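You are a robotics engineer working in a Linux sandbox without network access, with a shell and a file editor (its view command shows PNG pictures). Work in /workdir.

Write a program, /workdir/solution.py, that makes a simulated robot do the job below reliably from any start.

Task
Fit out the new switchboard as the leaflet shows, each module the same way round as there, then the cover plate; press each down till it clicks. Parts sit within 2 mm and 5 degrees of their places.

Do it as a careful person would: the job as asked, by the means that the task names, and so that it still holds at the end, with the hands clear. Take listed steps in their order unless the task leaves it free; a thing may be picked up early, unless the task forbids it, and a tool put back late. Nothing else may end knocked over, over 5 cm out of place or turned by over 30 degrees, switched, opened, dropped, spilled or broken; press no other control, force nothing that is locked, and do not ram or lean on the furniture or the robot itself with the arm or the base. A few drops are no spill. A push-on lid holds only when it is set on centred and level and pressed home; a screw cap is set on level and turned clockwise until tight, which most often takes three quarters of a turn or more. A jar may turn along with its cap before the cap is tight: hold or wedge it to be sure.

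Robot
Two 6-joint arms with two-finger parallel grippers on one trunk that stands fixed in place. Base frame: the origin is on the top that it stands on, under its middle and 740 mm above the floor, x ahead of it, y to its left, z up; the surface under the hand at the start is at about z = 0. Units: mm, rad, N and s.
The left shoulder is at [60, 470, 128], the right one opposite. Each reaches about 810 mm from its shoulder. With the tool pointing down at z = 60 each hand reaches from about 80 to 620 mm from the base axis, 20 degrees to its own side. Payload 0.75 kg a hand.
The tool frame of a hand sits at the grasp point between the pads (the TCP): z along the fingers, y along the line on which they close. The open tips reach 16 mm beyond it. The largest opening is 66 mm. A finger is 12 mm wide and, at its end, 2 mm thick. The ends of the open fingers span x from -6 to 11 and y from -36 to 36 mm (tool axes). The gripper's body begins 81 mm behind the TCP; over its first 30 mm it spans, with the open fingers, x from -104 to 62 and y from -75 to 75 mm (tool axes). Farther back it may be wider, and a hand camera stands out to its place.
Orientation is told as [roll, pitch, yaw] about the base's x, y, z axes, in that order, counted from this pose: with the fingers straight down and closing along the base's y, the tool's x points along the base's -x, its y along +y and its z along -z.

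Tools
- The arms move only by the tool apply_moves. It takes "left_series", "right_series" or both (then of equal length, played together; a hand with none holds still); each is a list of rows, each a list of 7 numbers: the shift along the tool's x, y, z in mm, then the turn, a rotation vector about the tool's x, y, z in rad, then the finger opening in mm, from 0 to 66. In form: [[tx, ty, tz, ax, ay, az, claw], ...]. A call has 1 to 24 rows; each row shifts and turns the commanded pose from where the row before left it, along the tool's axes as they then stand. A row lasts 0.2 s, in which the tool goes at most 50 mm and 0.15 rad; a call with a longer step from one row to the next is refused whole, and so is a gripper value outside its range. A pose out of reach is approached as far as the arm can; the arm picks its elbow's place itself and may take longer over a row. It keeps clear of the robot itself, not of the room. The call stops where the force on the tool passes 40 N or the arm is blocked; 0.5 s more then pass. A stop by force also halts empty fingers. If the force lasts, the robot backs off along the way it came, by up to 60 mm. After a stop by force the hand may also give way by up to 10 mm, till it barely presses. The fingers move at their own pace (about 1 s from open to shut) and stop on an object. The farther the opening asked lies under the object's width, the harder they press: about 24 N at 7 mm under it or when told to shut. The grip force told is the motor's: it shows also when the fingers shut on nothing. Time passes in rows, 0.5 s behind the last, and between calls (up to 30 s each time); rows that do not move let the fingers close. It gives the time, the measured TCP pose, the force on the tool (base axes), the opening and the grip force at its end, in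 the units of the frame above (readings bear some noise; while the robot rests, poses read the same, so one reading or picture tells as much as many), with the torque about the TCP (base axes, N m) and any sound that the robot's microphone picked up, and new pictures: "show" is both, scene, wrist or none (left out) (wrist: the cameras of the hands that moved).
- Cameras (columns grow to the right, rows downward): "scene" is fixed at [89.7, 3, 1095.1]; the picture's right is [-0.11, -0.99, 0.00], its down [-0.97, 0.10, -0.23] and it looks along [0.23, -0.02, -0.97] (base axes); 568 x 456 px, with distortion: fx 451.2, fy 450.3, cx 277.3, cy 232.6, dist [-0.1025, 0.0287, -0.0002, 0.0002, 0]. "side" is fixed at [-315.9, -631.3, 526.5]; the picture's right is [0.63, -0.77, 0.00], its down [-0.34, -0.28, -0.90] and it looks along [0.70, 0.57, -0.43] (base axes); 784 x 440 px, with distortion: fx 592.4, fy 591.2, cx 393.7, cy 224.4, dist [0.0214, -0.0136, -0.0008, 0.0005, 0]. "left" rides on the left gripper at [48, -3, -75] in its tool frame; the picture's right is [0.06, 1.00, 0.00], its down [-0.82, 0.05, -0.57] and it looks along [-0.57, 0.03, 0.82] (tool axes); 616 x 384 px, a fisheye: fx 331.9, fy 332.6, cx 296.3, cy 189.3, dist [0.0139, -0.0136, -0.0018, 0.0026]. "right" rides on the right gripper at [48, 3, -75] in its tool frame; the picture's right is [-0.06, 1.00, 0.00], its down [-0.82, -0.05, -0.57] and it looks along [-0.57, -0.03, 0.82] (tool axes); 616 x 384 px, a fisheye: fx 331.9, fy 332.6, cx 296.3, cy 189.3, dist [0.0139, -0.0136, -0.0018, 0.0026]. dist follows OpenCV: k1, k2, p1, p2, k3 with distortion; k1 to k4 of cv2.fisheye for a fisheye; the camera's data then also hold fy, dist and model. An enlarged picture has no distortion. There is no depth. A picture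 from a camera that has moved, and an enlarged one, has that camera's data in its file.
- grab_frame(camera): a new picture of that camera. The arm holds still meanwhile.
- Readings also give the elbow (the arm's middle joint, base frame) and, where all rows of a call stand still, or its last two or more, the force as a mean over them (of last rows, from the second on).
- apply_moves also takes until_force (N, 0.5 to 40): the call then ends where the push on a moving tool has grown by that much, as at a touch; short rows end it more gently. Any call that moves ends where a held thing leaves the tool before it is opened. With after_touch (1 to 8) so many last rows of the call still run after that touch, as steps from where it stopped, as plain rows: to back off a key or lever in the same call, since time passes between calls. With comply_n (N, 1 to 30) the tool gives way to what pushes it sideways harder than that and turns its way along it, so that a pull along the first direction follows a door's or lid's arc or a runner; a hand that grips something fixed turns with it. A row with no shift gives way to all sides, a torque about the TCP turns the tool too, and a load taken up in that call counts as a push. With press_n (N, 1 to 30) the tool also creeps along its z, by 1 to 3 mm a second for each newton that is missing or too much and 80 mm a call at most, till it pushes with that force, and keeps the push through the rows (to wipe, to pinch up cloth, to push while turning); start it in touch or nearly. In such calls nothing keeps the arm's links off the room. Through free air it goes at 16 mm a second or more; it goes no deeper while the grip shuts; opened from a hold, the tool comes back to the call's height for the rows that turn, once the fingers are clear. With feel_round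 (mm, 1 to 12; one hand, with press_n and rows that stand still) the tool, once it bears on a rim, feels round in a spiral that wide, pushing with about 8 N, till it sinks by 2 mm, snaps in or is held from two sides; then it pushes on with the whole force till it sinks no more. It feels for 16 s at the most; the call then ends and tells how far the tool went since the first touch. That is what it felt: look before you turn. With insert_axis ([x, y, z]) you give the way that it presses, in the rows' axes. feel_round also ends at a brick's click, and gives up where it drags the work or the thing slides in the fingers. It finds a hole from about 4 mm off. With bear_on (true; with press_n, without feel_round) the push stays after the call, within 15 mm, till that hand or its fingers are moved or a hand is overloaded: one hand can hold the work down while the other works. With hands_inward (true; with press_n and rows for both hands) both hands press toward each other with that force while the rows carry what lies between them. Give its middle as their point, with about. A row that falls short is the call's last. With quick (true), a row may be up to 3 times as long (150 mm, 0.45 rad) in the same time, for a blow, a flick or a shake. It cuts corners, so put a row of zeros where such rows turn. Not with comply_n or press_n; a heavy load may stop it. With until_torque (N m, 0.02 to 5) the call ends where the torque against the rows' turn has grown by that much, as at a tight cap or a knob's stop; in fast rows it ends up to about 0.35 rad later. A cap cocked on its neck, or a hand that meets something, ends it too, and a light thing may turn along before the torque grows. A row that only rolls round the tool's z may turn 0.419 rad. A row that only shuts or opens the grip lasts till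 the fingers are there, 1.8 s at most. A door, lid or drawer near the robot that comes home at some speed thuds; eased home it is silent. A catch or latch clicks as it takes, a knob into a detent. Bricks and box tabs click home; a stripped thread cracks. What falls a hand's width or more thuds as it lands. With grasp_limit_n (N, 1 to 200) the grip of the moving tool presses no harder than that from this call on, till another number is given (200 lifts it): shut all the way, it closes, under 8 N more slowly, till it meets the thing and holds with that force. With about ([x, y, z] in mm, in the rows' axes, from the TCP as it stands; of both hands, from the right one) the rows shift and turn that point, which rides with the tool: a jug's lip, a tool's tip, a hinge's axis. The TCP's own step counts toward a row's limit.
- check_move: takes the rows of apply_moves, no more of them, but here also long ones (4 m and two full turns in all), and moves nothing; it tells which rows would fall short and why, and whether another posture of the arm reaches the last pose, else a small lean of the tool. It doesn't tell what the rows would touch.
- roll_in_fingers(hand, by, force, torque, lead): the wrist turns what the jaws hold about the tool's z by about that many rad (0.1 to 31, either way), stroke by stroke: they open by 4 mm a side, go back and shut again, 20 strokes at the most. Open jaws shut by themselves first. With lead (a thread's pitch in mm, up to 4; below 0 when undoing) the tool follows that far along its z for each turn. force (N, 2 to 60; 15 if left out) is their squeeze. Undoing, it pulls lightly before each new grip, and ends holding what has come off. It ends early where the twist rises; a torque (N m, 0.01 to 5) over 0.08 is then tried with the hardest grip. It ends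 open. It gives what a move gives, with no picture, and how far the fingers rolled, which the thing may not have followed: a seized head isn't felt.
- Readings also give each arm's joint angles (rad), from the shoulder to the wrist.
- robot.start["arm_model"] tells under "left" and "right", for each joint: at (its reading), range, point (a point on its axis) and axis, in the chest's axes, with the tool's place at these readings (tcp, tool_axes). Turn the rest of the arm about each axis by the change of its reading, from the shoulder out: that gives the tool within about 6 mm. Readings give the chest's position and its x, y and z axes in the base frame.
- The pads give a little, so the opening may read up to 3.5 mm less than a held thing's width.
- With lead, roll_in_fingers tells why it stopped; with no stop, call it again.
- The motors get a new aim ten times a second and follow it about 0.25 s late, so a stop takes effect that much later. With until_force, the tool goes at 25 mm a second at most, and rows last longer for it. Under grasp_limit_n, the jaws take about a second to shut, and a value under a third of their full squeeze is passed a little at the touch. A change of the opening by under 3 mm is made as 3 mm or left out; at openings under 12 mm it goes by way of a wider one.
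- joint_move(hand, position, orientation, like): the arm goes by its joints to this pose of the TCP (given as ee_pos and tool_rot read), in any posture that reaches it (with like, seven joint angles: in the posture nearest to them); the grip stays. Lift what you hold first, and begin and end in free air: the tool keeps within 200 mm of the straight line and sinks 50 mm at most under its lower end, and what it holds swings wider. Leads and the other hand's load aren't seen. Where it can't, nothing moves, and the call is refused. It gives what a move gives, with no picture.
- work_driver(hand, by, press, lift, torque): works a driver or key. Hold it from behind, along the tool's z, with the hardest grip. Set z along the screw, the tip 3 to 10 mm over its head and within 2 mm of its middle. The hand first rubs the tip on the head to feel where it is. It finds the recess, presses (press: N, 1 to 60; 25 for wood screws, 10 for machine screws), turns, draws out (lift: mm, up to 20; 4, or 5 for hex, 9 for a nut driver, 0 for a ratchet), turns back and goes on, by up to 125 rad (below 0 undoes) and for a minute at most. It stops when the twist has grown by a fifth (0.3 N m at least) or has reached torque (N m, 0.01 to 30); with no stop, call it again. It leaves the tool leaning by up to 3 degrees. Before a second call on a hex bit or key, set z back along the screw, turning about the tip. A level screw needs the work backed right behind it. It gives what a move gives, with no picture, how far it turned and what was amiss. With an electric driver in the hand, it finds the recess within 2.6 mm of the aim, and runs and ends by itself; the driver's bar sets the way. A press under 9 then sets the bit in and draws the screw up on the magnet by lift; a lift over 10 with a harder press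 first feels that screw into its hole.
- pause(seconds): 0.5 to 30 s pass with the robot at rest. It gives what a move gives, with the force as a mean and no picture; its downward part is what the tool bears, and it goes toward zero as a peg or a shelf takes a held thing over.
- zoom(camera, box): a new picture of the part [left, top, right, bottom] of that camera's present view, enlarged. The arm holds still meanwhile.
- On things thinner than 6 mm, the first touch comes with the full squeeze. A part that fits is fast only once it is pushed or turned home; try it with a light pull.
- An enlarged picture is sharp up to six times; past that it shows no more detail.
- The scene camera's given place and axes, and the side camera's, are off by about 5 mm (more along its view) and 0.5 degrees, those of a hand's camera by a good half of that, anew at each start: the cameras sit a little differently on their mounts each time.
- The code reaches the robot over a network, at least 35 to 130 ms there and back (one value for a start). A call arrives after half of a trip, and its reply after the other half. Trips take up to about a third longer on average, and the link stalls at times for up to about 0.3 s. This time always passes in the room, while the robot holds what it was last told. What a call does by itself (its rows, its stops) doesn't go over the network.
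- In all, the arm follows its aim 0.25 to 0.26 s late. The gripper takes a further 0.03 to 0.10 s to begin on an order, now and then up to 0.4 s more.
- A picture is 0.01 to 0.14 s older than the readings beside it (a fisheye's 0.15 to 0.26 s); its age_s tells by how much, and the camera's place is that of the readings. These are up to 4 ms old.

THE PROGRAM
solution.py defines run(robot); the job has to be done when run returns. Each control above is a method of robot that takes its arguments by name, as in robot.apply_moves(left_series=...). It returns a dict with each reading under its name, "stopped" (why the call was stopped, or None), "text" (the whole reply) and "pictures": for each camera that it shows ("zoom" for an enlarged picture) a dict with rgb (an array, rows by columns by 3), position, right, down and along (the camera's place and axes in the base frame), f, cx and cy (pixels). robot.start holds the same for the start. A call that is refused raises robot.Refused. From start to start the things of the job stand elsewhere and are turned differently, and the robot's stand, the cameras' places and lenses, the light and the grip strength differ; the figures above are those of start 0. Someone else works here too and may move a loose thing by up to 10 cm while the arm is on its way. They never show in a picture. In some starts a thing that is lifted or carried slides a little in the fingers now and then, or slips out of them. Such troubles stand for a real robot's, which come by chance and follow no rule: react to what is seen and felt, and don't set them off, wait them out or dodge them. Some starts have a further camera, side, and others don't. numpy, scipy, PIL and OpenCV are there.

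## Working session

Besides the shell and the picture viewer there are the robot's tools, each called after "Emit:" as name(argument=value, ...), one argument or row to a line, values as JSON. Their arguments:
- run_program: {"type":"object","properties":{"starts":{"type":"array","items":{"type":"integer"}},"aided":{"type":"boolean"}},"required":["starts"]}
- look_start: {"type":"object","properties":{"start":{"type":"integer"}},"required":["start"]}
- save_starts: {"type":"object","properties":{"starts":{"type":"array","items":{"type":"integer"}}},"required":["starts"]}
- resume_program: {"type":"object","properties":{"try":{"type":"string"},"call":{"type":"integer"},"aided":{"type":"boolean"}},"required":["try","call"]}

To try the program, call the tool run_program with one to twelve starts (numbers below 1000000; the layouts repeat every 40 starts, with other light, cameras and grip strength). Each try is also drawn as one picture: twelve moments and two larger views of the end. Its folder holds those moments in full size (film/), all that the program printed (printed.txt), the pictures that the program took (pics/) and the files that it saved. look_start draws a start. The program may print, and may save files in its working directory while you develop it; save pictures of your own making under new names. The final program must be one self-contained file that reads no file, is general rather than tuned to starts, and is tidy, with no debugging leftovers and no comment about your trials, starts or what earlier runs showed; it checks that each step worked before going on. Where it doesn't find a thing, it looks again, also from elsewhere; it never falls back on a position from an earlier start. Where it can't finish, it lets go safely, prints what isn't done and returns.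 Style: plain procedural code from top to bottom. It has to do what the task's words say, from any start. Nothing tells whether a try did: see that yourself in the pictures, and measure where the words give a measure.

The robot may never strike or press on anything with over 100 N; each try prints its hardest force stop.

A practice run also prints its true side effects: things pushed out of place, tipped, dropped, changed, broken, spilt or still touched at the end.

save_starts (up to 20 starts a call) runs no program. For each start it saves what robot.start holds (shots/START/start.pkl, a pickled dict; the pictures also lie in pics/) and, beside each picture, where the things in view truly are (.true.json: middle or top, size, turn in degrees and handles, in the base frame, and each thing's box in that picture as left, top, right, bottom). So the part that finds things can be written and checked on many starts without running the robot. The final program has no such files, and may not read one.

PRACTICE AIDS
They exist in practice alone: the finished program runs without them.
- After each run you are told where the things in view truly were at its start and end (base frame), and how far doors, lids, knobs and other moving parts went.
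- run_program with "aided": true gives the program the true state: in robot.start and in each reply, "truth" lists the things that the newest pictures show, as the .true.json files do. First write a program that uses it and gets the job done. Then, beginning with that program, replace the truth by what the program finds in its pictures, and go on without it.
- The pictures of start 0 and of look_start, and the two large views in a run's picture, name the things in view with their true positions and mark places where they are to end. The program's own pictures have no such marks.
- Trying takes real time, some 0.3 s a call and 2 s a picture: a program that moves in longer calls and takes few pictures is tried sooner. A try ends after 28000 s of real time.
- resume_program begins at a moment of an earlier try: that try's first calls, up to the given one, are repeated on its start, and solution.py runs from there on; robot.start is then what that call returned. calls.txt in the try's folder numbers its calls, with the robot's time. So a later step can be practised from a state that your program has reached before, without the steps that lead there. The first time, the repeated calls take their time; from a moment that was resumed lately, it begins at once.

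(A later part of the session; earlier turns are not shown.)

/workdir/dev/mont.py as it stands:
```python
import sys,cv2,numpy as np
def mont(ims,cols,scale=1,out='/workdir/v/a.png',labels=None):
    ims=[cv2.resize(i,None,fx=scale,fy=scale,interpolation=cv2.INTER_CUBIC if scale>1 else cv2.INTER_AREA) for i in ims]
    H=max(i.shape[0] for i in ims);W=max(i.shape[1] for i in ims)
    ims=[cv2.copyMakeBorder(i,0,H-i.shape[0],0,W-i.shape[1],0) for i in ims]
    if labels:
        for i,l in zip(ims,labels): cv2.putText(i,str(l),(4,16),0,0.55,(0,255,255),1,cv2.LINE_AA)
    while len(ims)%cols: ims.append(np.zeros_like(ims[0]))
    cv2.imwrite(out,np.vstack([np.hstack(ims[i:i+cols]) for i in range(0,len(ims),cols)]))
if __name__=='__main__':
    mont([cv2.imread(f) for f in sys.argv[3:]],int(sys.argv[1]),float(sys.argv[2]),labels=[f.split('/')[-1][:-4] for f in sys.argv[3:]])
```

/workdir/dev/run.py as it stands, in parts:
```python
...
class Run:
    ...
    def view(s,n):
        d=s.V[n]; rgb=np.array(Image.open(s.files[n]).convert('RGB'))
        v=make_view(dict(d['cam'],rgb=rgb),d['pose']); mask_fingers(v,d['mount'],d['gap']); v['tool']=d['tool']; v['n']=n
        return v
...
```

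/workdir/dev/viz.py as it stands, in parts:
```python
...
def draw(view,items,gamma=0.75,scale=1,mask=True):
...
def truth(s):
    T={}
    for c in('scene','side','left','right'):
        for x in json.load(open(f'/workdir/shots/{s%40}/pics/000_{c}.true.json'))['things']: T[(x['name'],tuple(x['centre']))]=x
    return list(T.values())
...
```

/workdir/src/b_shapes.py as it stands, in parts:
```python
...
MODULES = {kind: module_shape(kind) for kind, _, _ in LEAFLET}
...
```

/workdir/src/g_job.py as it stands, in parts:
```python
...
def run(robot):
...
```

View /workdir/v/a.png

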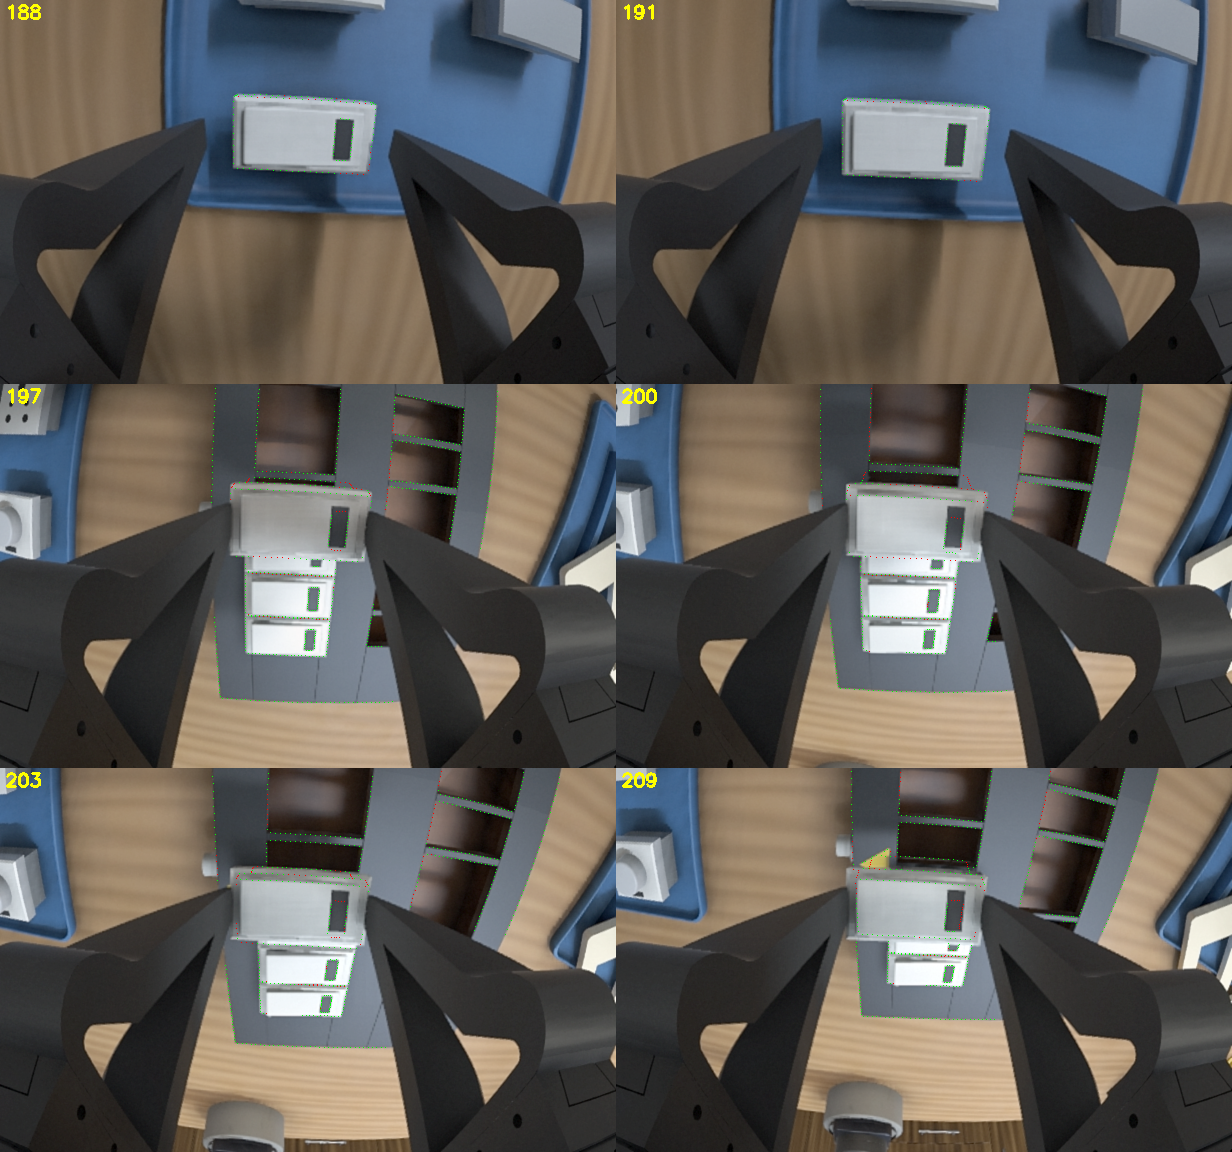

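```bash
cd /workdir && grep -n "^#197" runs/017_start5/trace.txt | cut -c1-200 | head -60; python3 -W ignore - <<'E'
exec(open('/workdir/dev/run.py').read()); R=Run('017_start5')
g=[x for x in R.F if x[0]==197 and x[1]=='white']
v=R.view(197)
ims=[draw(v,[],scale=4,mask=False),draw(v,[(MODULES['white'],g[0][2])],scale=4,mask=False),draw(v,[(MODULES['white'],g[0][3]['pose'])],scale=4,mask=False),draw(R.view(148),[],scale=4,mask=False)]
ims=[i[80*4:200*4,210*4:390*4] for i in ims]
cv2.imwrite('v/a.png',np.vstack([np.hstack(ims[:2]),np.hstack(ims[2:])]))
E
```

```text
178:#197    fit white 0.75/m1.00/82 [356.3 -24.3  96.7   0.2   0.    4.2]
179:#197    fit white 0.76/m1.00/82 [356.3 -24.4  96.6   0.2  -0.1   4.2]
180:#197    fit white 0.77/m1.00/84 [356.3 -24.3  96.9   0.3   0.5   4.1]
181:#197    fit white 0.31/m0.14/39 [349.4 -24.2  99.5   0.5 -22.9   4.1]
182:#197    fit white 0.25/m0.29/33 [349.  -25.1  94.3   0.5 -10.5   4. ]
183:#197    fit white 0.24/m0.40/31 [349.3 -25.   95.8   0.1  -0.5   4.1]
184:#197    fit white 0.44/m0.53/48 [349.4 -25.2  94.3   0.3   7.3   4.3]
185:#197    fit white 0.44/m0.50/36 [348.2 -25.3  94.4   0.3  16.4   4.2]
186:#197    fit white 0.28/m0.14/37 [348.6 -24.4  97.3   0.6 -18.8   4.2]
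187:#197    fit white 0.23/m0.22/30 [349.1 -24.3  98.8   0.7 -11.2   4.4]
188:#197    fit white 0.24/m0.27/29 [348.7 -24.6  98.4   0.1  -3.5   4.7]
189:#197    fit white 0.33/m0.47/34 [349.7 -24.5  99.1   0.3   7.4   4.3]
190:#197    fit white 0.45/m0.61/35 [349.  -25.   96.6   0.3  16.4   4.2]
191:#197    fit white 0.26/m0.14/35 [348.7 -24.4  98.    0.4 -18.3   4. ]
192:#197    fit white 0.13/m0.25/17 [348.3 -24.2 100.1   0.3  -9.2   4.1]
193:#197    fit white 0.24/m0.27/29 [349.5 -24.3 101.    0.1  -1.5   4.7]
194:#197    fit white 0.28/m0.35/28 [347.8 -24.6  98.8   0.5   7.6   4.1]
195:#197    fit white 0.44/m0.52/33 [348.9 -24.5 100.    0.3  15.9   4.4]
196:#197    fit white 0.36/m0.42/49 [352.6 -24.6  95.6   0.5 -17.3   4.2]
197:#197    fit white 0.46/m0.53/63 [353.5 -24.5  96.6   0.2 -13.2   4.4]
198:#197    fit white 0.64/m0.67/82 [354.1 -24.4  97.1   0.2  -1.1   4.3]
199:#197    fit white 0.74/m0.77/80 [354.1 -24.4  97.4   0.3   5.2   4.2]
200:#197    fit white 0.69/m0.63/77 [351.9 -25.9  89.1   0.2  16.9   4.3]
201:#197    fit white 0.44/m0.36/57 [353.  -23.9 100.2   0.5 -16.9   4.2]
202:#197    fit white 0.51/m0.47/67 [352.5 -24.   99.7   0.6  -7.8   4.1]
203:#197    fit white 0.49/m0.64/62 [352.9 -24.5  97.3   0.4   0.    4.3]
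204:#197    fit white 0.67/m0.87/54 [353.9 -24.  100.    0.3   7.7   4.3]
205:#197    fit white 0.56/m0.63/43 [352.8 -24.4  98.6   0.2  15.2   4.3]
206:#197    fit white 0.44/m0.34/57 [353.1 -23.9 100.5   0.5 -16.6   4.1]
207:#197    fit white 0.51/m0.47/69 [352.6 -24.   99.8   0.6  -7.8   4.1]
208:#197    fit white 0.51/m0.52/67 [352.6 -23.9 100.9   0.7  -2.2   3.9]
209:#197    fit white 0.54/m0.54/42 [351.9 -23.9 101.9   0.4   9.1   4.4]
210:#197    fit white 0.58/m0.67/45 [353.1 -24.1 100.4   0.1  14.2   4.2]
211:#197    fit white 0.63/m0.77/86 [357.  -24.5  95.8   0.2 -16.9   4.3]
212:#197    fit white 0.73/m0.73/101 [356.5 -24.6  95.1   0.3  -9.2   4.2]
213:#197    fit white 0.75/m1.00/82 [356.2 -24.4  96.6   0.2  -0.2   4.2]
214:#197    fit white 0.63/m0.69/51 [357.6 -24.2  97.3   0.3   6.6   4.2]
215:#197    fit white 0.56/m0.60/59 [356.5 -24.2  97.8   0.4  15.3   4.5]
216:#197    fit white 0.59/m0.77/81 [357.  -24.5  95.9   0.1 -17.8   4.1]
217:#197    fit white 0.73/m0.73/101 [356.5 -24.5  95.3   0.4  -9.1   4.3]
218:#197    fit white 0.76/m1.00/81 [356.2 -24.4  96.5   0.2  -0.2   4.3]
219:#197    fit white 0.77/m0.73/62 [355.8 -24.3  97.7   0.2   7.    4.1]
220:#197    fit white 0.56/m0.60/59 [356.6 -24.2  98.    0.3  15.2   4.5]
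221:#197    fit white 0.56/m0.77/78 [357.  -24.3  97.1   0.3 -18.4   3.6]
222:#197    fit white 0.66/m0.73/91 [356.6 -24.3  97.5  -0.1  -8.9   4.4]
223:#197    fit white 0.75/m1.00/82 [356.3 -24.3  96.7   0.2   0.    4.2]
224:#197    fit white 0.77/m0.73/62 [355.8 -24.3  97.7   0.2   7.    4.1]
225:#197    fit white 0.61/m0.63/61 [356.6 -23.5 102.4   0.4  16.6   4.5]
226:#197    fit white 0.41/m0.67/58 [360.9 -24.2  95.6   0.2 -20.3   4.5]
227:#197    fit white 0.45/m0.67/63 [360.8 -24.1  95.9   0.5 -12.    4.4]
228:#197    fit white 0.46/m0.64/52 [360.4 -24.1  96.6   0.2  -0.4   4.2]
229:#197    fit white 0.34/m0.40/28 [361.5 -23.9  96.9   0.3   7.7   4.1]
230:#197    fit white 0.26/m0.34/27 [360.6 -23.9  97.1   0.3  15.7   4.2]
231:#197    fit white 0.44/m0.80/62 [360.  -23.8  98.9   0.1 -15.6   4.1]
232:#197    fit white 0.45/m0.67/63 [360.8 -24.1  96.    0.5 -12.    4.4]
233:#197    fit white 0.43/m0.73/47 [360.4 -24.   96.9   0.2  -0.7   3.8]
234:#197    fit white 0.44/m0.53/35 [359.9 -24.   97.2   0.2   7.1   4. ]
235:#197    fit white 0.26/m0.33/27 [360.5 -23.9  97.4   0.2  16.8   4.1]
236:#197    fit white 0.45/m0.80/62 [360.1 -23.6 100.    0.3 -15.4   4.2]
237:#197    fit white 0.42/m0.63/57 [360.8 -23.1 102.5   0.4 -10.9   4. ]
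```

View /workdir/v/a.png

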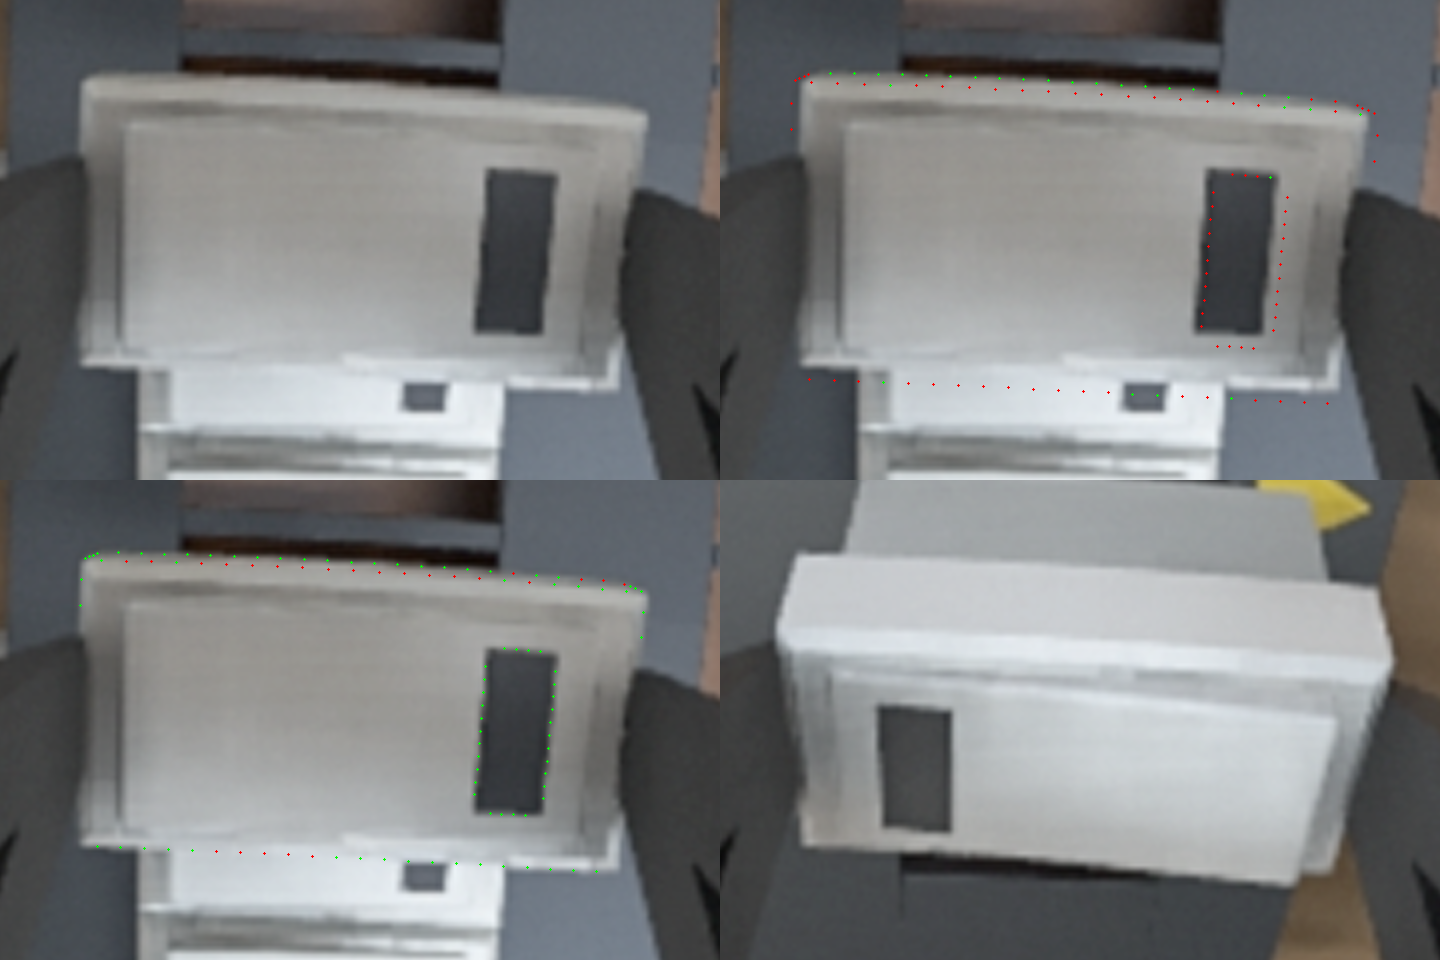

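```bash
cd /workdir && python3 -W ignore - <<'E'
import glob,re,numpy as np
np.set_printoptions(precision=1,suppress=True,linewidth=200)
for d in sorted(glob.glob('runs/01[457]_*')):
    try: t=open(d+'/trace.txt').read().split('\n')
    except: continue
    cur=None; out=[]; n=0
    for l in t:
        m=re.match(r'#(\d+) grasp (\w+) (\w+) (\w+) gap (\S+) lean (\S+) held (.*)',l)
        if m:
            n+=1
            if m[4]=='True': cur=[m[1],m[3],m[6],np.array(m[7].strip('[]').split(),float),0]
            else: out.append(f'   #{m[1]} {m[3]} grasp False gap {m[5]}'); cur=None
        m=re.match(r'#(\d+) observe (\w+) held \[(.*?)\]',l)
        if m and cur:
            h=np.array(m[3].split(),float); dd=h-cur[3]; dd[5]=(dd[5]+180)%360-180
            if (abs(dd[2])>1.6 or abs(dd[0])>2 or abs(dd[4])>4) and cur[4]<2: out.append(f'   #{m[1]} {cur[1]} lean {cur[2]} from {cur[3][:5]} d {dd}'); cur[4]+=1
            cur[3]=h
    print(d,n); print('\n'.join(out[:9]))
E
```

```text
runs/014_start0 4

runs/014_start22 1

runs/014_start6 5

runs/014_start9 3
   #140 white lean -7 from [-0.1 -0.   1.9  0.3 -7.5] d [-0.5 -0.2 -1.8 -0.7  0.3  0.1]
runs/015_start0 11

runs/015_start13 15
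   #154 white lean -7 from [-0.   0.   5.  -0.3 -7.5] d [ 0.  -0.1  3.8  0.2 -1.2  0. ]
   #181 fan grasp False gap 59.8
   #416 blank lean -15 from [  0.5   0.    3.3  -0.2 -14.8] d [-0.2  0.   4.2 -0.2  2.5  0. ]
   #731 cover lean -7 from [  1.   -0.1   4.6  -0.1 -11.2] d [-1.6  0.1  2.7 -0.7 -0.2  0.1]
runs/015_start22 12
   #342 charger lean 0 from [-0.1  0.   2.9  0.  -0.1] d [-0.4  0.1 -2.2 -0.4 -0.3 -0.3]
   #394 blank lean 0 from [-0.3 -0.   3.4  0.6  0.1] d [-2.6  0.3 11.   0.  20.3  0. ]
runs/015_start39 9
   #68 white grasp False gap 59.9
   #76 white grasp False gap 59.9
   #84 white grasp False gap 59.9
   #95 white grasp False gap 59.9
   #106 white grasp False gap 59.9
   #114 white grasp False gap 59.9
   #122 white grasp False gap 59.9
   #130 white grasp False gap 59.9
runs/015_start5 11
   #412 red lean 0 from [-1.1  0.   2.4 -0.4 -0.1] d [ 0.1 -0.   4.1  0.3 -2.8 -0.2]
runs/015_start9 7
   #137 white lean 0 from [ 0.2 -0.   1.3  0.3  0.2] d [ 0.1 -0.1  3.8 -0.3 -0.3 -0.2]
   #316 white lean -7 from [-0.5 -0.   2.9  0.2 -7.3] d [-0.3 -0.1  3.1 -0.3 -0.7 -0.2]
runs/017_start1 16
   #135 white lean -22 from [  0.1  -0.1   6.2   0.4 -22.4] d [ 0.3  0.   2.7  0.  -3.5  0. ]
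   #389 socket lean 0 from [-0.1 -0.   3.9  0.  -0.1] d [-0.3  0.   1.7  0.2 -0.3 -0.1]
   #456 blank grasp False gap 59.8
   #568 blank lean 0 from [ 1.5 -0.   3.9 -0.2 -0. ] d [-0.7  0.  -3.   0.  -0.1 -0.2]
runs/017_start12 14
   #43 white lean -22 from [ -0.    0.    5.7   0.  -22.1] d [ 0.2 -0.   2.3 -0.  -2.2  0.2]
   #231 white lean -22 from [  0.    0.    5.4   0.2 -21.8] d [-0.5 -0.   3.6 -0.4 -2.3 -0.2]
   #294 white lean -22 from [  0.1  -0.    6.2  -0.1 -21.9] d [-0.3  0.   1.8 -0.2 -2.5  0.3]
   #358 white grasp False gap 43.6
runs/017_start13 10

runs/017_start17 13
   #117 white lean -7 from [-0.4  0.   2.5 -0.1 -7.1] d [ 0.3 -0.1  2.2 -0.1 -0.7 -0.1]
   #234 pilot lean 0 from [-1.3  0.   3.4 -0.1  0.3] d [ 0.1 -0.   3.1  0.  -1.5  0.1]
   #269 red grasp False gap 43.7
   #317 socket grasp False gap 0.0
   #413 blank lean 22 from [ 0.1 -0.   4.6 -0.1 21.1] d [-0.4  0.  -2.4  0.2 -1.4  0. ]
   #416 blank lean 22 from [-0.3  0.   2.2  0.1 19.7] d [0.  0.2 3.9 0.1 0.1 0. ]
runs/017_start2 11
   #87 white lean -15 from [ -0.7   0.    5.1   0.2 -15. ] d [-0.4  0.   4.6  0.  -1.9 -0.2]
   #165 white lean 0 from [-0.2 -0.   3.5 -0.2 -0.3] d [ 0.4  0.1  2.4 -0.2 -0.4  0.2]
runs/017_start20 12
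   #108 white lean 22 from [ 0.7 -0.   6.7  0.3 21.3] d [-0.6  0.2  2.2  0.1 -6.   0.2]
   #111 white lean 22 from [ 0.1  0.2  8.9  0.4 15.3] d [-0.1 -0.3 -2.4  0.   6.2  0. ]
   #310 pilot lean -22 from [ -0.7   0.1   5.2  -0.1 -21.7] d [ -0.2  -0.1   1.6   0.1 -14.8   0. ]
   #313 pilot lean -22 from [ -0.9   0.    6.8   0.  -36.5] d [ 0.3  0.  -1.5  0.  14.   0. ]
   #346 red lean -15 from [ -1.    0.    6.    0.1 -15. ] d [ 0.6 -0.   3.4 -0.3 -3.4 -0.4]
   #483 blank lean 0 from [ 1.  -0.1  3.  -0.1 -0.1] d [-1.   0.   1.   0.1 -6.4  0. ]
runs/017_start21 0

runs/017_start3 11

runs/017_start37 12
   #46 white lean 0 from [ 0.2 -0.   2.   0.1  0.1] d [-0.3 -0.1  4.4  0.  -0.7 -0.4]
   #117 white lean 0 from [ 0.2 -0.   2.  -0.1  0.1] d [ 0.   0.   3.8  0.  -0.6 -0.1]
   #156 white lean -15 from [ -0.   -0.    4.2   0.1 -14.8] d [ 0.4 -0.1  3.2 -0.3  0.1 -0.5]
   #234 pilot lean 0 from [-0.1 -0.   1.2  0.1  0. ] d [-0.1  0.   2.2  0.  -0.3 -0.1]
   #338 socket grasp False gap 0.0
   #355 socket lean 0 from [-0.1  0.   2.   0.1  0.3] d [-0.5  0.   2.6 -0.1 -0.1 -0.1]
   #474 cover lean 7 from [ 0.6 -0.   3.8  0.2  7.7] d [ 6.3 -0.1 -0.1  0.   0.1  0. ]
   #477 cover lean 7 from [ 6.9 -0.1  3.7  0.2  7.8] d [-5.8  0.   0.2  0.5  0.5  0. ]
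runs/017_start39 9
   #66 white grasp False gap 59.9
   #74 white grasp False gap 59.9
   #85 white grasp False gap 59.9
   #99 white grasp False gap 59.9
   #110 white grasp False gap 59.9
   #118 white grasp False gap 59.9
   #126 white grasp False gap 59.9
   #134 white grasp False gap 59.9
runs/017_start5 5
   #33 white grasp False gap 59.9
   #89 white lean -7 from [ 0.7 -0.   4.7  0.1 -7.4] d [ 0.1 -0.1  4.3  0.1 -0.3  0.2]
   #197 white lean 15 from [ 0.2  0.   4.8  0.1 14.8] d [ 1.7  0.2  5.4  0.1 -8.3 -0.1]
   #200 white lean 15 from [ 1.9  0.2 10.2  0.2  6.5] d [  1.6   0.   -0.3  -0.1 -10.4  -0.1]
runs/017_start7 12
   #350 socket lean -22 from [ -0.4   0.    6.8  -0.2 -21.3] d [-0.3 -0.1 -1.8 -0.1 -0.3  0. ]
```

```bash
cd /workdir && grep -B4 -A1 "left the tool" runs/01*/replies.txt | cut -c1-330
```

```text
runs/015_start13/replies.txt-#652 t=681.3 w=0.1+2.0 apply_moves right rows=1 claw=0 p=[246.1, -38.5, 81.4] rot=[0.007, -0.223, 1.946] F=[-0.1, 0.2, -6.8] gap=19.9 grip=28.2 q=[1.091, 0.363, 0.0, 1.588, 0.199, 1.056, -0.942]
runs/015_start13/replies.txt-#653 t=682.4 w=0.0+2.0 pause 
runs/015_start13/replies.txt-#654 t=None w=0.0+1.6 grab_frame right
runs/015_start13/replies.txt-#655 t=683.6 w=0.1+2.2 apply_moves right rows=2 claw=0 p=[245.6, -38.1, 123.6] rot=[0.003, -0.227, 1.955] F=[0.8, 0.7, -7.7] gap=19.9 grip=28.0 q=[1.091, 0.316, 0.0, 1.511, 0.188, 1.175, -0.925]
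runs/015_start13/replies.txt:#656 t=689.5 w=0.0+11.5 apply_moves right rows=24 claw=0 p=[461.8, -357.1, 133.1] rot=[-0.206, -0.147, -1.011] F=[2.6, 0.3, 1.6] gap=0.0 grip=22.2 q=[0.361, 0.344, 0.0, 1.443, -0.182, 1.532, 1.408] | stopped in row 24 (right hand): the held thing left the tool; the commanded pose is now the measured 
runs/015_start13/replies.txt-#657 t=692.1 w=0.0+4.7 apply_moves right rows=10 claw=0 p=[449.6, -385.7, 60.9] rot=[-0.262, -0.201, -1.25] F=[1.7, 1.0, 3.9] gap=0.0 grip=21.4 q=[0.311, 0.421, 0.0, 1.59, -0.199, 1.4, 1.648]
--
runs/015_start13/replies.txt-#878 t=908.6 w=0.0+2.1 pause 
runs/015_start13/replies.txt-#879 t=None w=0.0+1.4 grab_frame right
runs/015_start13/replies.txt-#880 t=909.9 w=0.1+2.2 apply_moves right rows=2 claw=0 p=[244.6, -39.4, 121.7] rot=[-0.004, -0.211, 1.957] F=[0.3, 0.6, -8.0] gap=20.0 grip=28.1 q=[1.1, 0.316, 0.0, 1.517, 0.171, 1.173, -0.915]
runs/015_start13/replies.txt-#881 t=915.3 w=0.0+10.7 apply_moves right rows=24 claw=0 p=[470.3, -339.3, 132.2] rot=[-0.157, -0.162, -1.03] F=[-10.5, -3.8, -3.0] gap=20.0 grip=28.1 q=[0.393, 0.36, 0.0, 1.415, -0.182, 1.501, 1.459]
runs/015_start13/replies.txt:#882 t=917.8 w=0.0+4.5 apply_moves right rows=7 claw=0 p=[464.7, -347.1, 57.9] rot=[-0.166, -0.173, -1.04] F=[-1.2, -1.3, -0.2] gap=0.0 grip=22.1 q=[0.386, 0.419, 0.0, 1.585, -0.201, 1.285, 1.51] | stopped in row 7 (right hand): the held thing left the tool; the commanded pose is now the measured one
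runs/015_start13/replies.txt-#883 t=919.4 w=0.0+2.4 apply_moves right rows=5 claw=0 p=[460.2, -347.4, 37.3] rot=[-0.176, -0.178, -1.035] F=[0.2, 0.4, 3.3] gap=0.0 grip=21.7 q=[0.391, 0.443, 0.0, 1.623, -0.211, 1.236, 1.527]
--
runs/015_start9/replies.txt-#356 t=345.4 w=0.0+1.5 pause 
runs/015_start9/replies.txt-#357 t=None w=0.0+1.6 grab_frame left
runs/015_start9/replies.txt-#358 t=347.2 w=0.0+4.2 apply_moves left rows=1 claw=0 p=[342.6, 167.5, 42.5] rot=[0.023, -0.257, -1.548] F=[-0.2, 0.7, 5.9] gap=43.0 grip=24.0 q=[0.738, 0.234, 0.0, 1.941, 0.239, 0.787, -0.962]
runs/015_start9/replies.txt-#359 t=348.7 w=0.0+4.1 apply_moves left rows=4 claw=0 p=[341.3, 170.1, 122.5] rot=[0.017, -0.244, -1.534] F=[1.2, -1.1, -4.7] gap=39.9 grip=0.1 q=[0.74, 0.108, 0.0, 1.813, 0.185, 1.04, -0.873]
runs/015_start9/replies.txt:#360 t=349.9 w=0.0+2.9 apply_moves left rows=7 claw=0 p=[339.6, 164.6, 127.2] rot=[0.026, -0.252, -1.538] F=[-0.4, -0.3, 0.5] gap=0.0 grip=17.7 q=[0.754, 0.106, 0.0, 1.803, 0.183, 1.042, -0.857] | stopped in row 1 (left hand): the held thing left the tool; the commanded pose is now the measured one
runs/015_start9/replies.txt-#361 t=351.0 w=0.0+1.7 pause 
--
runs/017_start17/replies.txt-#313 t=329.7 w=0.0+1.5 apply_moves left rows=4 claw=60 p=[439.2, 174.4, 40.9] rot=[0.012, -0.054, 1.557] F=[1.2, -0.5, 4.1] gap=60.1 grip=0.0 q=[0.677, 0.56, 0.0, 1.386, -0.037, 1.237, 2.246]
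runs/017_start17/replies.txt-#314 t=330.8 w=0.0+1.2 pause 
runs/017_start17/replies.txt-#315 t=None w=0.0+1.6 grab_frame left
runs/017_start17/replies.txt-#316 t=332.6 w=0.0+2.8 apply_moves left rows=1 claw=0 p=[438.8, 174.7, 39.3] rot=[0.01, -0.054, 1.555] F=[-4.2, 3.3, 2.2] gap=43.1 grip=21.0 q=[0.677, 0.562, 0.0, 1.389, -0.037, 1.232, 2.244]
runs/017_start17/replies.txt:#317 t=334.7 w=0.0+3.2 apply_moves left rows=4 claw=0 p=[439.1, 174.9, 116.9] rot=[0.015, -0.064, 1.559] F=[-4.8, 3.1, -2.7] gap=0.0 grip=15.5 q=[0.679, 0.494, 0.0, 1.237, -0.04, 1.463, 2.243] | stopped in row 4 (left hand): the held thing left the tool; the commanded pose is now the measured one
runs/017_start17/replies.txt-#318 t=335.7 w=0.0+1.3 apply_moves left rows=1 claw=60 p=[437.4, 165.5, 114.9] rot=[0.009, -0.061, 1.569] F=[-8.6, 6.4, -0.6] gap=60.1 grip=0.1 q=[0.696, 0.508, 0.0, 1.222, -0.04, 1.459, 2.271]
--
runs/017_start37/replies.txt-#334 t=363.9 w=0.0+1.5 apply_moves left rows=3 claw=60 p=[302.9, 225.2, 42.9] rot=[0.022, -0.012, 1.43] F=[1.8, -1.7, 4.3] gap=60.0 grip=0.0 q=[0.787, 0.154, 0.0, 2.032, 0.005, 0.983, 2.213]
runs/017_start37/replies.txt-#335 t=365.0 w=0.0+1.9 pause 
runs/017_start37/replies.txt-#336 t=None w=0.0+1.4 grab_frame left
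runs/017_start37/replies.txt-#337 t=366.9 w=0.0+2.3 apply_moves left rows=1 claw=0 p=[303.0, 226.7, 41.4] rot=[0.024, -0.021, 1.431] F=[-0.7, 1.6, 3.9] gap=42.9 grip=21.6 q=[0.787, 0.157, 0.0, 2.033, -0.002, 0.984, 2.218]
runs/017_start37/replies.txt:#338 t=369.1 w=0.0+3.3 apply_moves left rows=4 claw=0 p=[300.2, 227.8, 126.9] rot=[0.033, -0.024, 1.429] F=[1.4, -1.8, 1.1] gap=0.0 grip=17.3 q=[0.789, 0.023, 0.0, 1.888, 0.0, 1.271, 2.218] | stopped in row 4 (left hand): the held thing left the tool; the commanded pose is now the measured one
runs/017_start37/replies.txt-#339 t=370.5 w=0.0+1.7 apply_moves left rows=1 claw=60 p=[300.3, 216.5, 120.9] rot=[0.014, -0.005, 1.431] F=[0.9, -0.6, 4.0] gap=60.3 grip=0.1 q=[0.81, 0.038, 0.0, 1.89, 0.005, 1.227, 2.238]
```

```bash
cd /workdir && for s in 1 12; do echo == $s; awk '/STEP 9 /{f=1} f' runs/017_start$s/trace.txt | grep -v "   fit " | cut -c1-170 | head -75; done
```

```text
== 1
#737 fit_module STEP 9 left True
#742    find in 742 cover 0.98/m0.98/c0.93/447 [ 429.6 -416.3   16.3    4.5   -1.   160.5] | 0.88/m0.88/c0.93/400 [ 424.6 -414.8   17.6    4.9    0.   160.2]
#745    find in 745 cover 1.00/m1.00/c0.94/324 [ 429.8 -417.1   17.2    4.7   -0.9  160.6] | 0.86/m0.86/c0.96/270 [ 434.1 -418.6   17.1    4.8   -0.9  160.6]
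#756 grasp right cover True gap 19.9 lean 7 held [-0.1 -0.   4.4  0.2  7.4  0.4]
#763 observe True held [0.7 0.  2.9 0.2 7.4 0.5] at [-0.1  0.7 52.   0.  -0.6  0.3]
#766 observe True held [0.8 0.  2.9 0.2 7.4 0.5] at [-0.7  0.5 29.6 -0.   0.2  0.2]
#769 observe True held [0.7 0.1 2.9 0.1 7.4 0.4] at [-0.6  0.1 14.5 -0.   0.3 -0.3]
#772 observe True held [0.7 0.1 2.9 0.1 7.4 0.4] at [-0.1  0.8 11.9  0.4  0.  -0. ]
#772 line_up right True F=-1.2
#775 observe True held [0.8 0.  2.9 0.1 7.4 0.4] at [ 0.4 -0.1  7.4 -0.2  0.   0.3]
#777 lay_cover right True F=-2.4
#781 cover_height right 1.7563471818615228 F=-4.4
#785 press right True F=3.1
#789 cover_height right 2.1589988365179464 F=-2.7
#789 fit_cover right True F=-2.7
== 12
#641 fit_module STEP 9 left True
#646    find in 646 cover 0.97/m0.97/c1.00/465 [ 257.1 -339.8   16.6    2.6    2.1  154. ] | 0.76/m0.76/c1.00/361 [ 252.9 -337.7   16.     2.4    2.   154. ]
#649    find in 649 cover 1.00/m1.00/c0.90/285 [ 257.8 -339.7   17.     2.2    2.1  153.9] | 1.00/m1.00/c0.90/285 [ 257.8 -339.8   17.     2.2    2.1  153.9]
#657 grasp right cover True gap 19.6 lean -15 held [  0.5   0.    7.   -0.1 -15.    0.1]
#664 observe True held [  0.2  -0.    6.9  -0.1 -15.2   0.2] at [-1.9  0.3 48.9  0.4  0.4  0.2]
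#667 observe True held [  0.2  -0.    6.9  -0.1 -15.2   0.2] at [ 0.2 -1.4 32.5 -0.1 -0.2 -0.3]
#670 observe True held [  0.2   0.    7.   -0.2 -15.2   0.2] at [-0.3 -0.6 14.3  0.  -0.  -0. ]
#670 line_up right True F=2.7
#673 observe True held [  0.3   0.    6.9  -0.2 -15.1   0.2] at [-0.1 -0.5  4.9  0.1 -0.   0.1]
#675 lay_cover right True F=1.7
#679 cover_height right 1.967980502692793 F=-5.8
#687 press right True F=6.5
#691 cover_height right 0.7594312405893289 F=-6.1
#691 fit_cover right True F=-6.1
```

```bash
cd /workdir && python3 -W ignore - <<'E'
exec(open('/workdir/dev/viz.py').read())
for t in truth(13): print(t)
print([ (s,[t for t in truth(s) if 'cover' in t['name']][0]['centre'][2], [t for t in truth(s) if 'cover' in t['name']][0]['size'][2]) for s in range(40)])
E
ls runs/017_start1 | head -20; cat runs/017_start1/printed.txt | tail -20
```

```text
{'name': 'switchboard box', 'centre': [251.0, -32.0, 24.0], 'size': [225.0, 159.0, 47.0], 'yaw': -69.0, 'tilt': 0, 'foot_top_z': [0.0, 47.0], 'box': [570, -97, 654, 47]}
{'name': 'white switch module', 'centre': [410.0, 410.0, 20.0], 'size': [23.0, 44.0, 31.0], 'yaw': -86.0, 'tilt': 0, 'foot_top_z': [4.0, 35.0]}
{'name': 'white switch module', 'centre': [337.0, 243.0, 20.0], 'size': [23.0, 44.0, 31.0], 'yaw': -86.0, 'tilt': 0, 'foot_top_z': [4.0, 35.0]}
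{'name': 'white switch module', 'centre': [418.0, 304.0, 20.0], 'size': [23.0, 44.0, 31.0], 'yaw': -86.0, 'tilt': 0, 'foot_top_z': [4.0, 35.0]}
{'name': 'white switch module', 'centre': [325.0, 404.0, 20.0], 'size': [23.0, 44.0, 31.0], 'yaw': -86.0, 'tilt': 0, 'foot_top_z': [4.0, 35.0]}
{'name': 'fan regulator module', 'centre': [341.0, 183.0, 24.0], 'size': [46.0, 44.0, 39.0], 'yaw': -86.0, 'tilt': 0, 'foot_top_z': [4.0, 43.0]}
{'name': 'pilot lamp module', 'centre': [414.0, 357.0, 19.0], 'size': [23.0, 44.0, 30.0], 'yaw': -86.0, 'tilt': 0, 'foot_top_z': [4.0, 35.0]}
{'name': 'red switch module', 'centre': [333.0, 298.0, 20.0], 'size': [23.0, 44.0, 31.0], 'yaw': -86.0, 'tilt': 0, 'foot_top_z': [4.0, 35.0]}
{'name': 'socket module', 'centre': [427.0, 190.0, 18.0], 'size': [46.0, 44.0, 28.0], 'yaw': -86.0, 'tilt': 0, 'foot_top_z': [4.0, 32.0]}
{'name': 'charger module', 'centre': [422.0, 250.0, 18.0], 'size': [23.0, 44.0, 28.0], 'yaw': -86.0, 'tilt': 0, 'foot_top_z': [4.0, 32.0]}
{'name': 'blank module', 'centre': [329.0, 351.0, 18.0], 'size': [23.0, 44.0, 28.0], 'yaw': -86.0, 'tilt': 0, 'foot_top_z': [4.0, 32.0]}
{'name': 'cover plate', 'centre': [441.0, -391.0, 21.0], 'size': [225.0, 147.0, 8.0], 'yaw': 105.0, 'tilt': 10, 'foot_top_z': [3.0, 38.0], 'box': [235, -42, 545, 191]}
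{'name': 'cover tray', 'centre': [354.0, -344.0, 9.0], 'size': [260.0, 190.0, 18.0], 'yaw': -72.0, 'tilt': 0, 'foot_top_z': [0.0, 18.0], 'box': [252, -179, 630, 153]}
{'name': 'folded yellow baby t-shirt', 'centre': [270.0, -755.0, 30.0], 'size': [163.0, 178.0, 20.0], 'yaw': -89.0, 'tilt': 0, 'foot_top_z': [20.0, 40.0], 'box': [-72, -163, 131, 94]}
{'name': 'folded yellow baby t-shirt', 'centre': [278.0, -752.0, 10.0], 'size': [163.0, 178.0, 20.0], 'yaw': -91.0, 'tilt': 0, 'foot_top_z': [-2.0, 22.0], 'box': [-43, -153, 138, 83]}
{'name': 'module tray', 'centre': [376.0, 292.0, 6.0], 'size': [300.0, 190.0, 12.0], 'yaw': -86.0, 'tilt': 0, 'foot_top_z': [0.0, 12.0]}
[(0, 17.0, 8.0), (1, 21.0, 8.0), (2, 19.0, 8.0), (3, 16.0, 8.0), (4, 22.0, 8.0), (5, 19.0, 8.0), (6, 17.0, 8.0), (7, 18.0, 8.0), (8, 21.0, 8.0), (9, 19.0, 8.0), (10, 20.0, 8.0), (11, 22.0, 8.0), (12, 21.0, 8.0), (13, 21.0, 8.0), (14, 22.0, 8.0), (15, 20.0, 8.0), (16, 18.0, 8.0), (17, 18.0, 8.0), (18, 19.0, 8.0), (19, 18.0, 8.0), (20, 22.0, 8.0), (21, 21.0, 8.0), (22, 22.0, 8.0), (23, 19.0, 8.0), (24, 21.0, 8.0), (25, 22.0, 8.0), (26, 20.0, 8.0), (27, 15.0, 8.0), (28, 18.0, 8.0), (29, 19.0, 8.0), (30, 16.0, 8.0), (31, 22.0, 8.0), (32, 21.0, 8.0), (33, 21.0, 8.0), (34, 22.0, 8.0), (35, 21.0, 8.0), (36, 18.0, 8.0), (37, 22.0, 8.0), (38, 18.0, 8.0), (39, 17.0, 8.0)]
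calls.txt
film
film.png
fits.pkl
pics
printed.txt
replies.txt
solution.py
trace.txt
cover True
```

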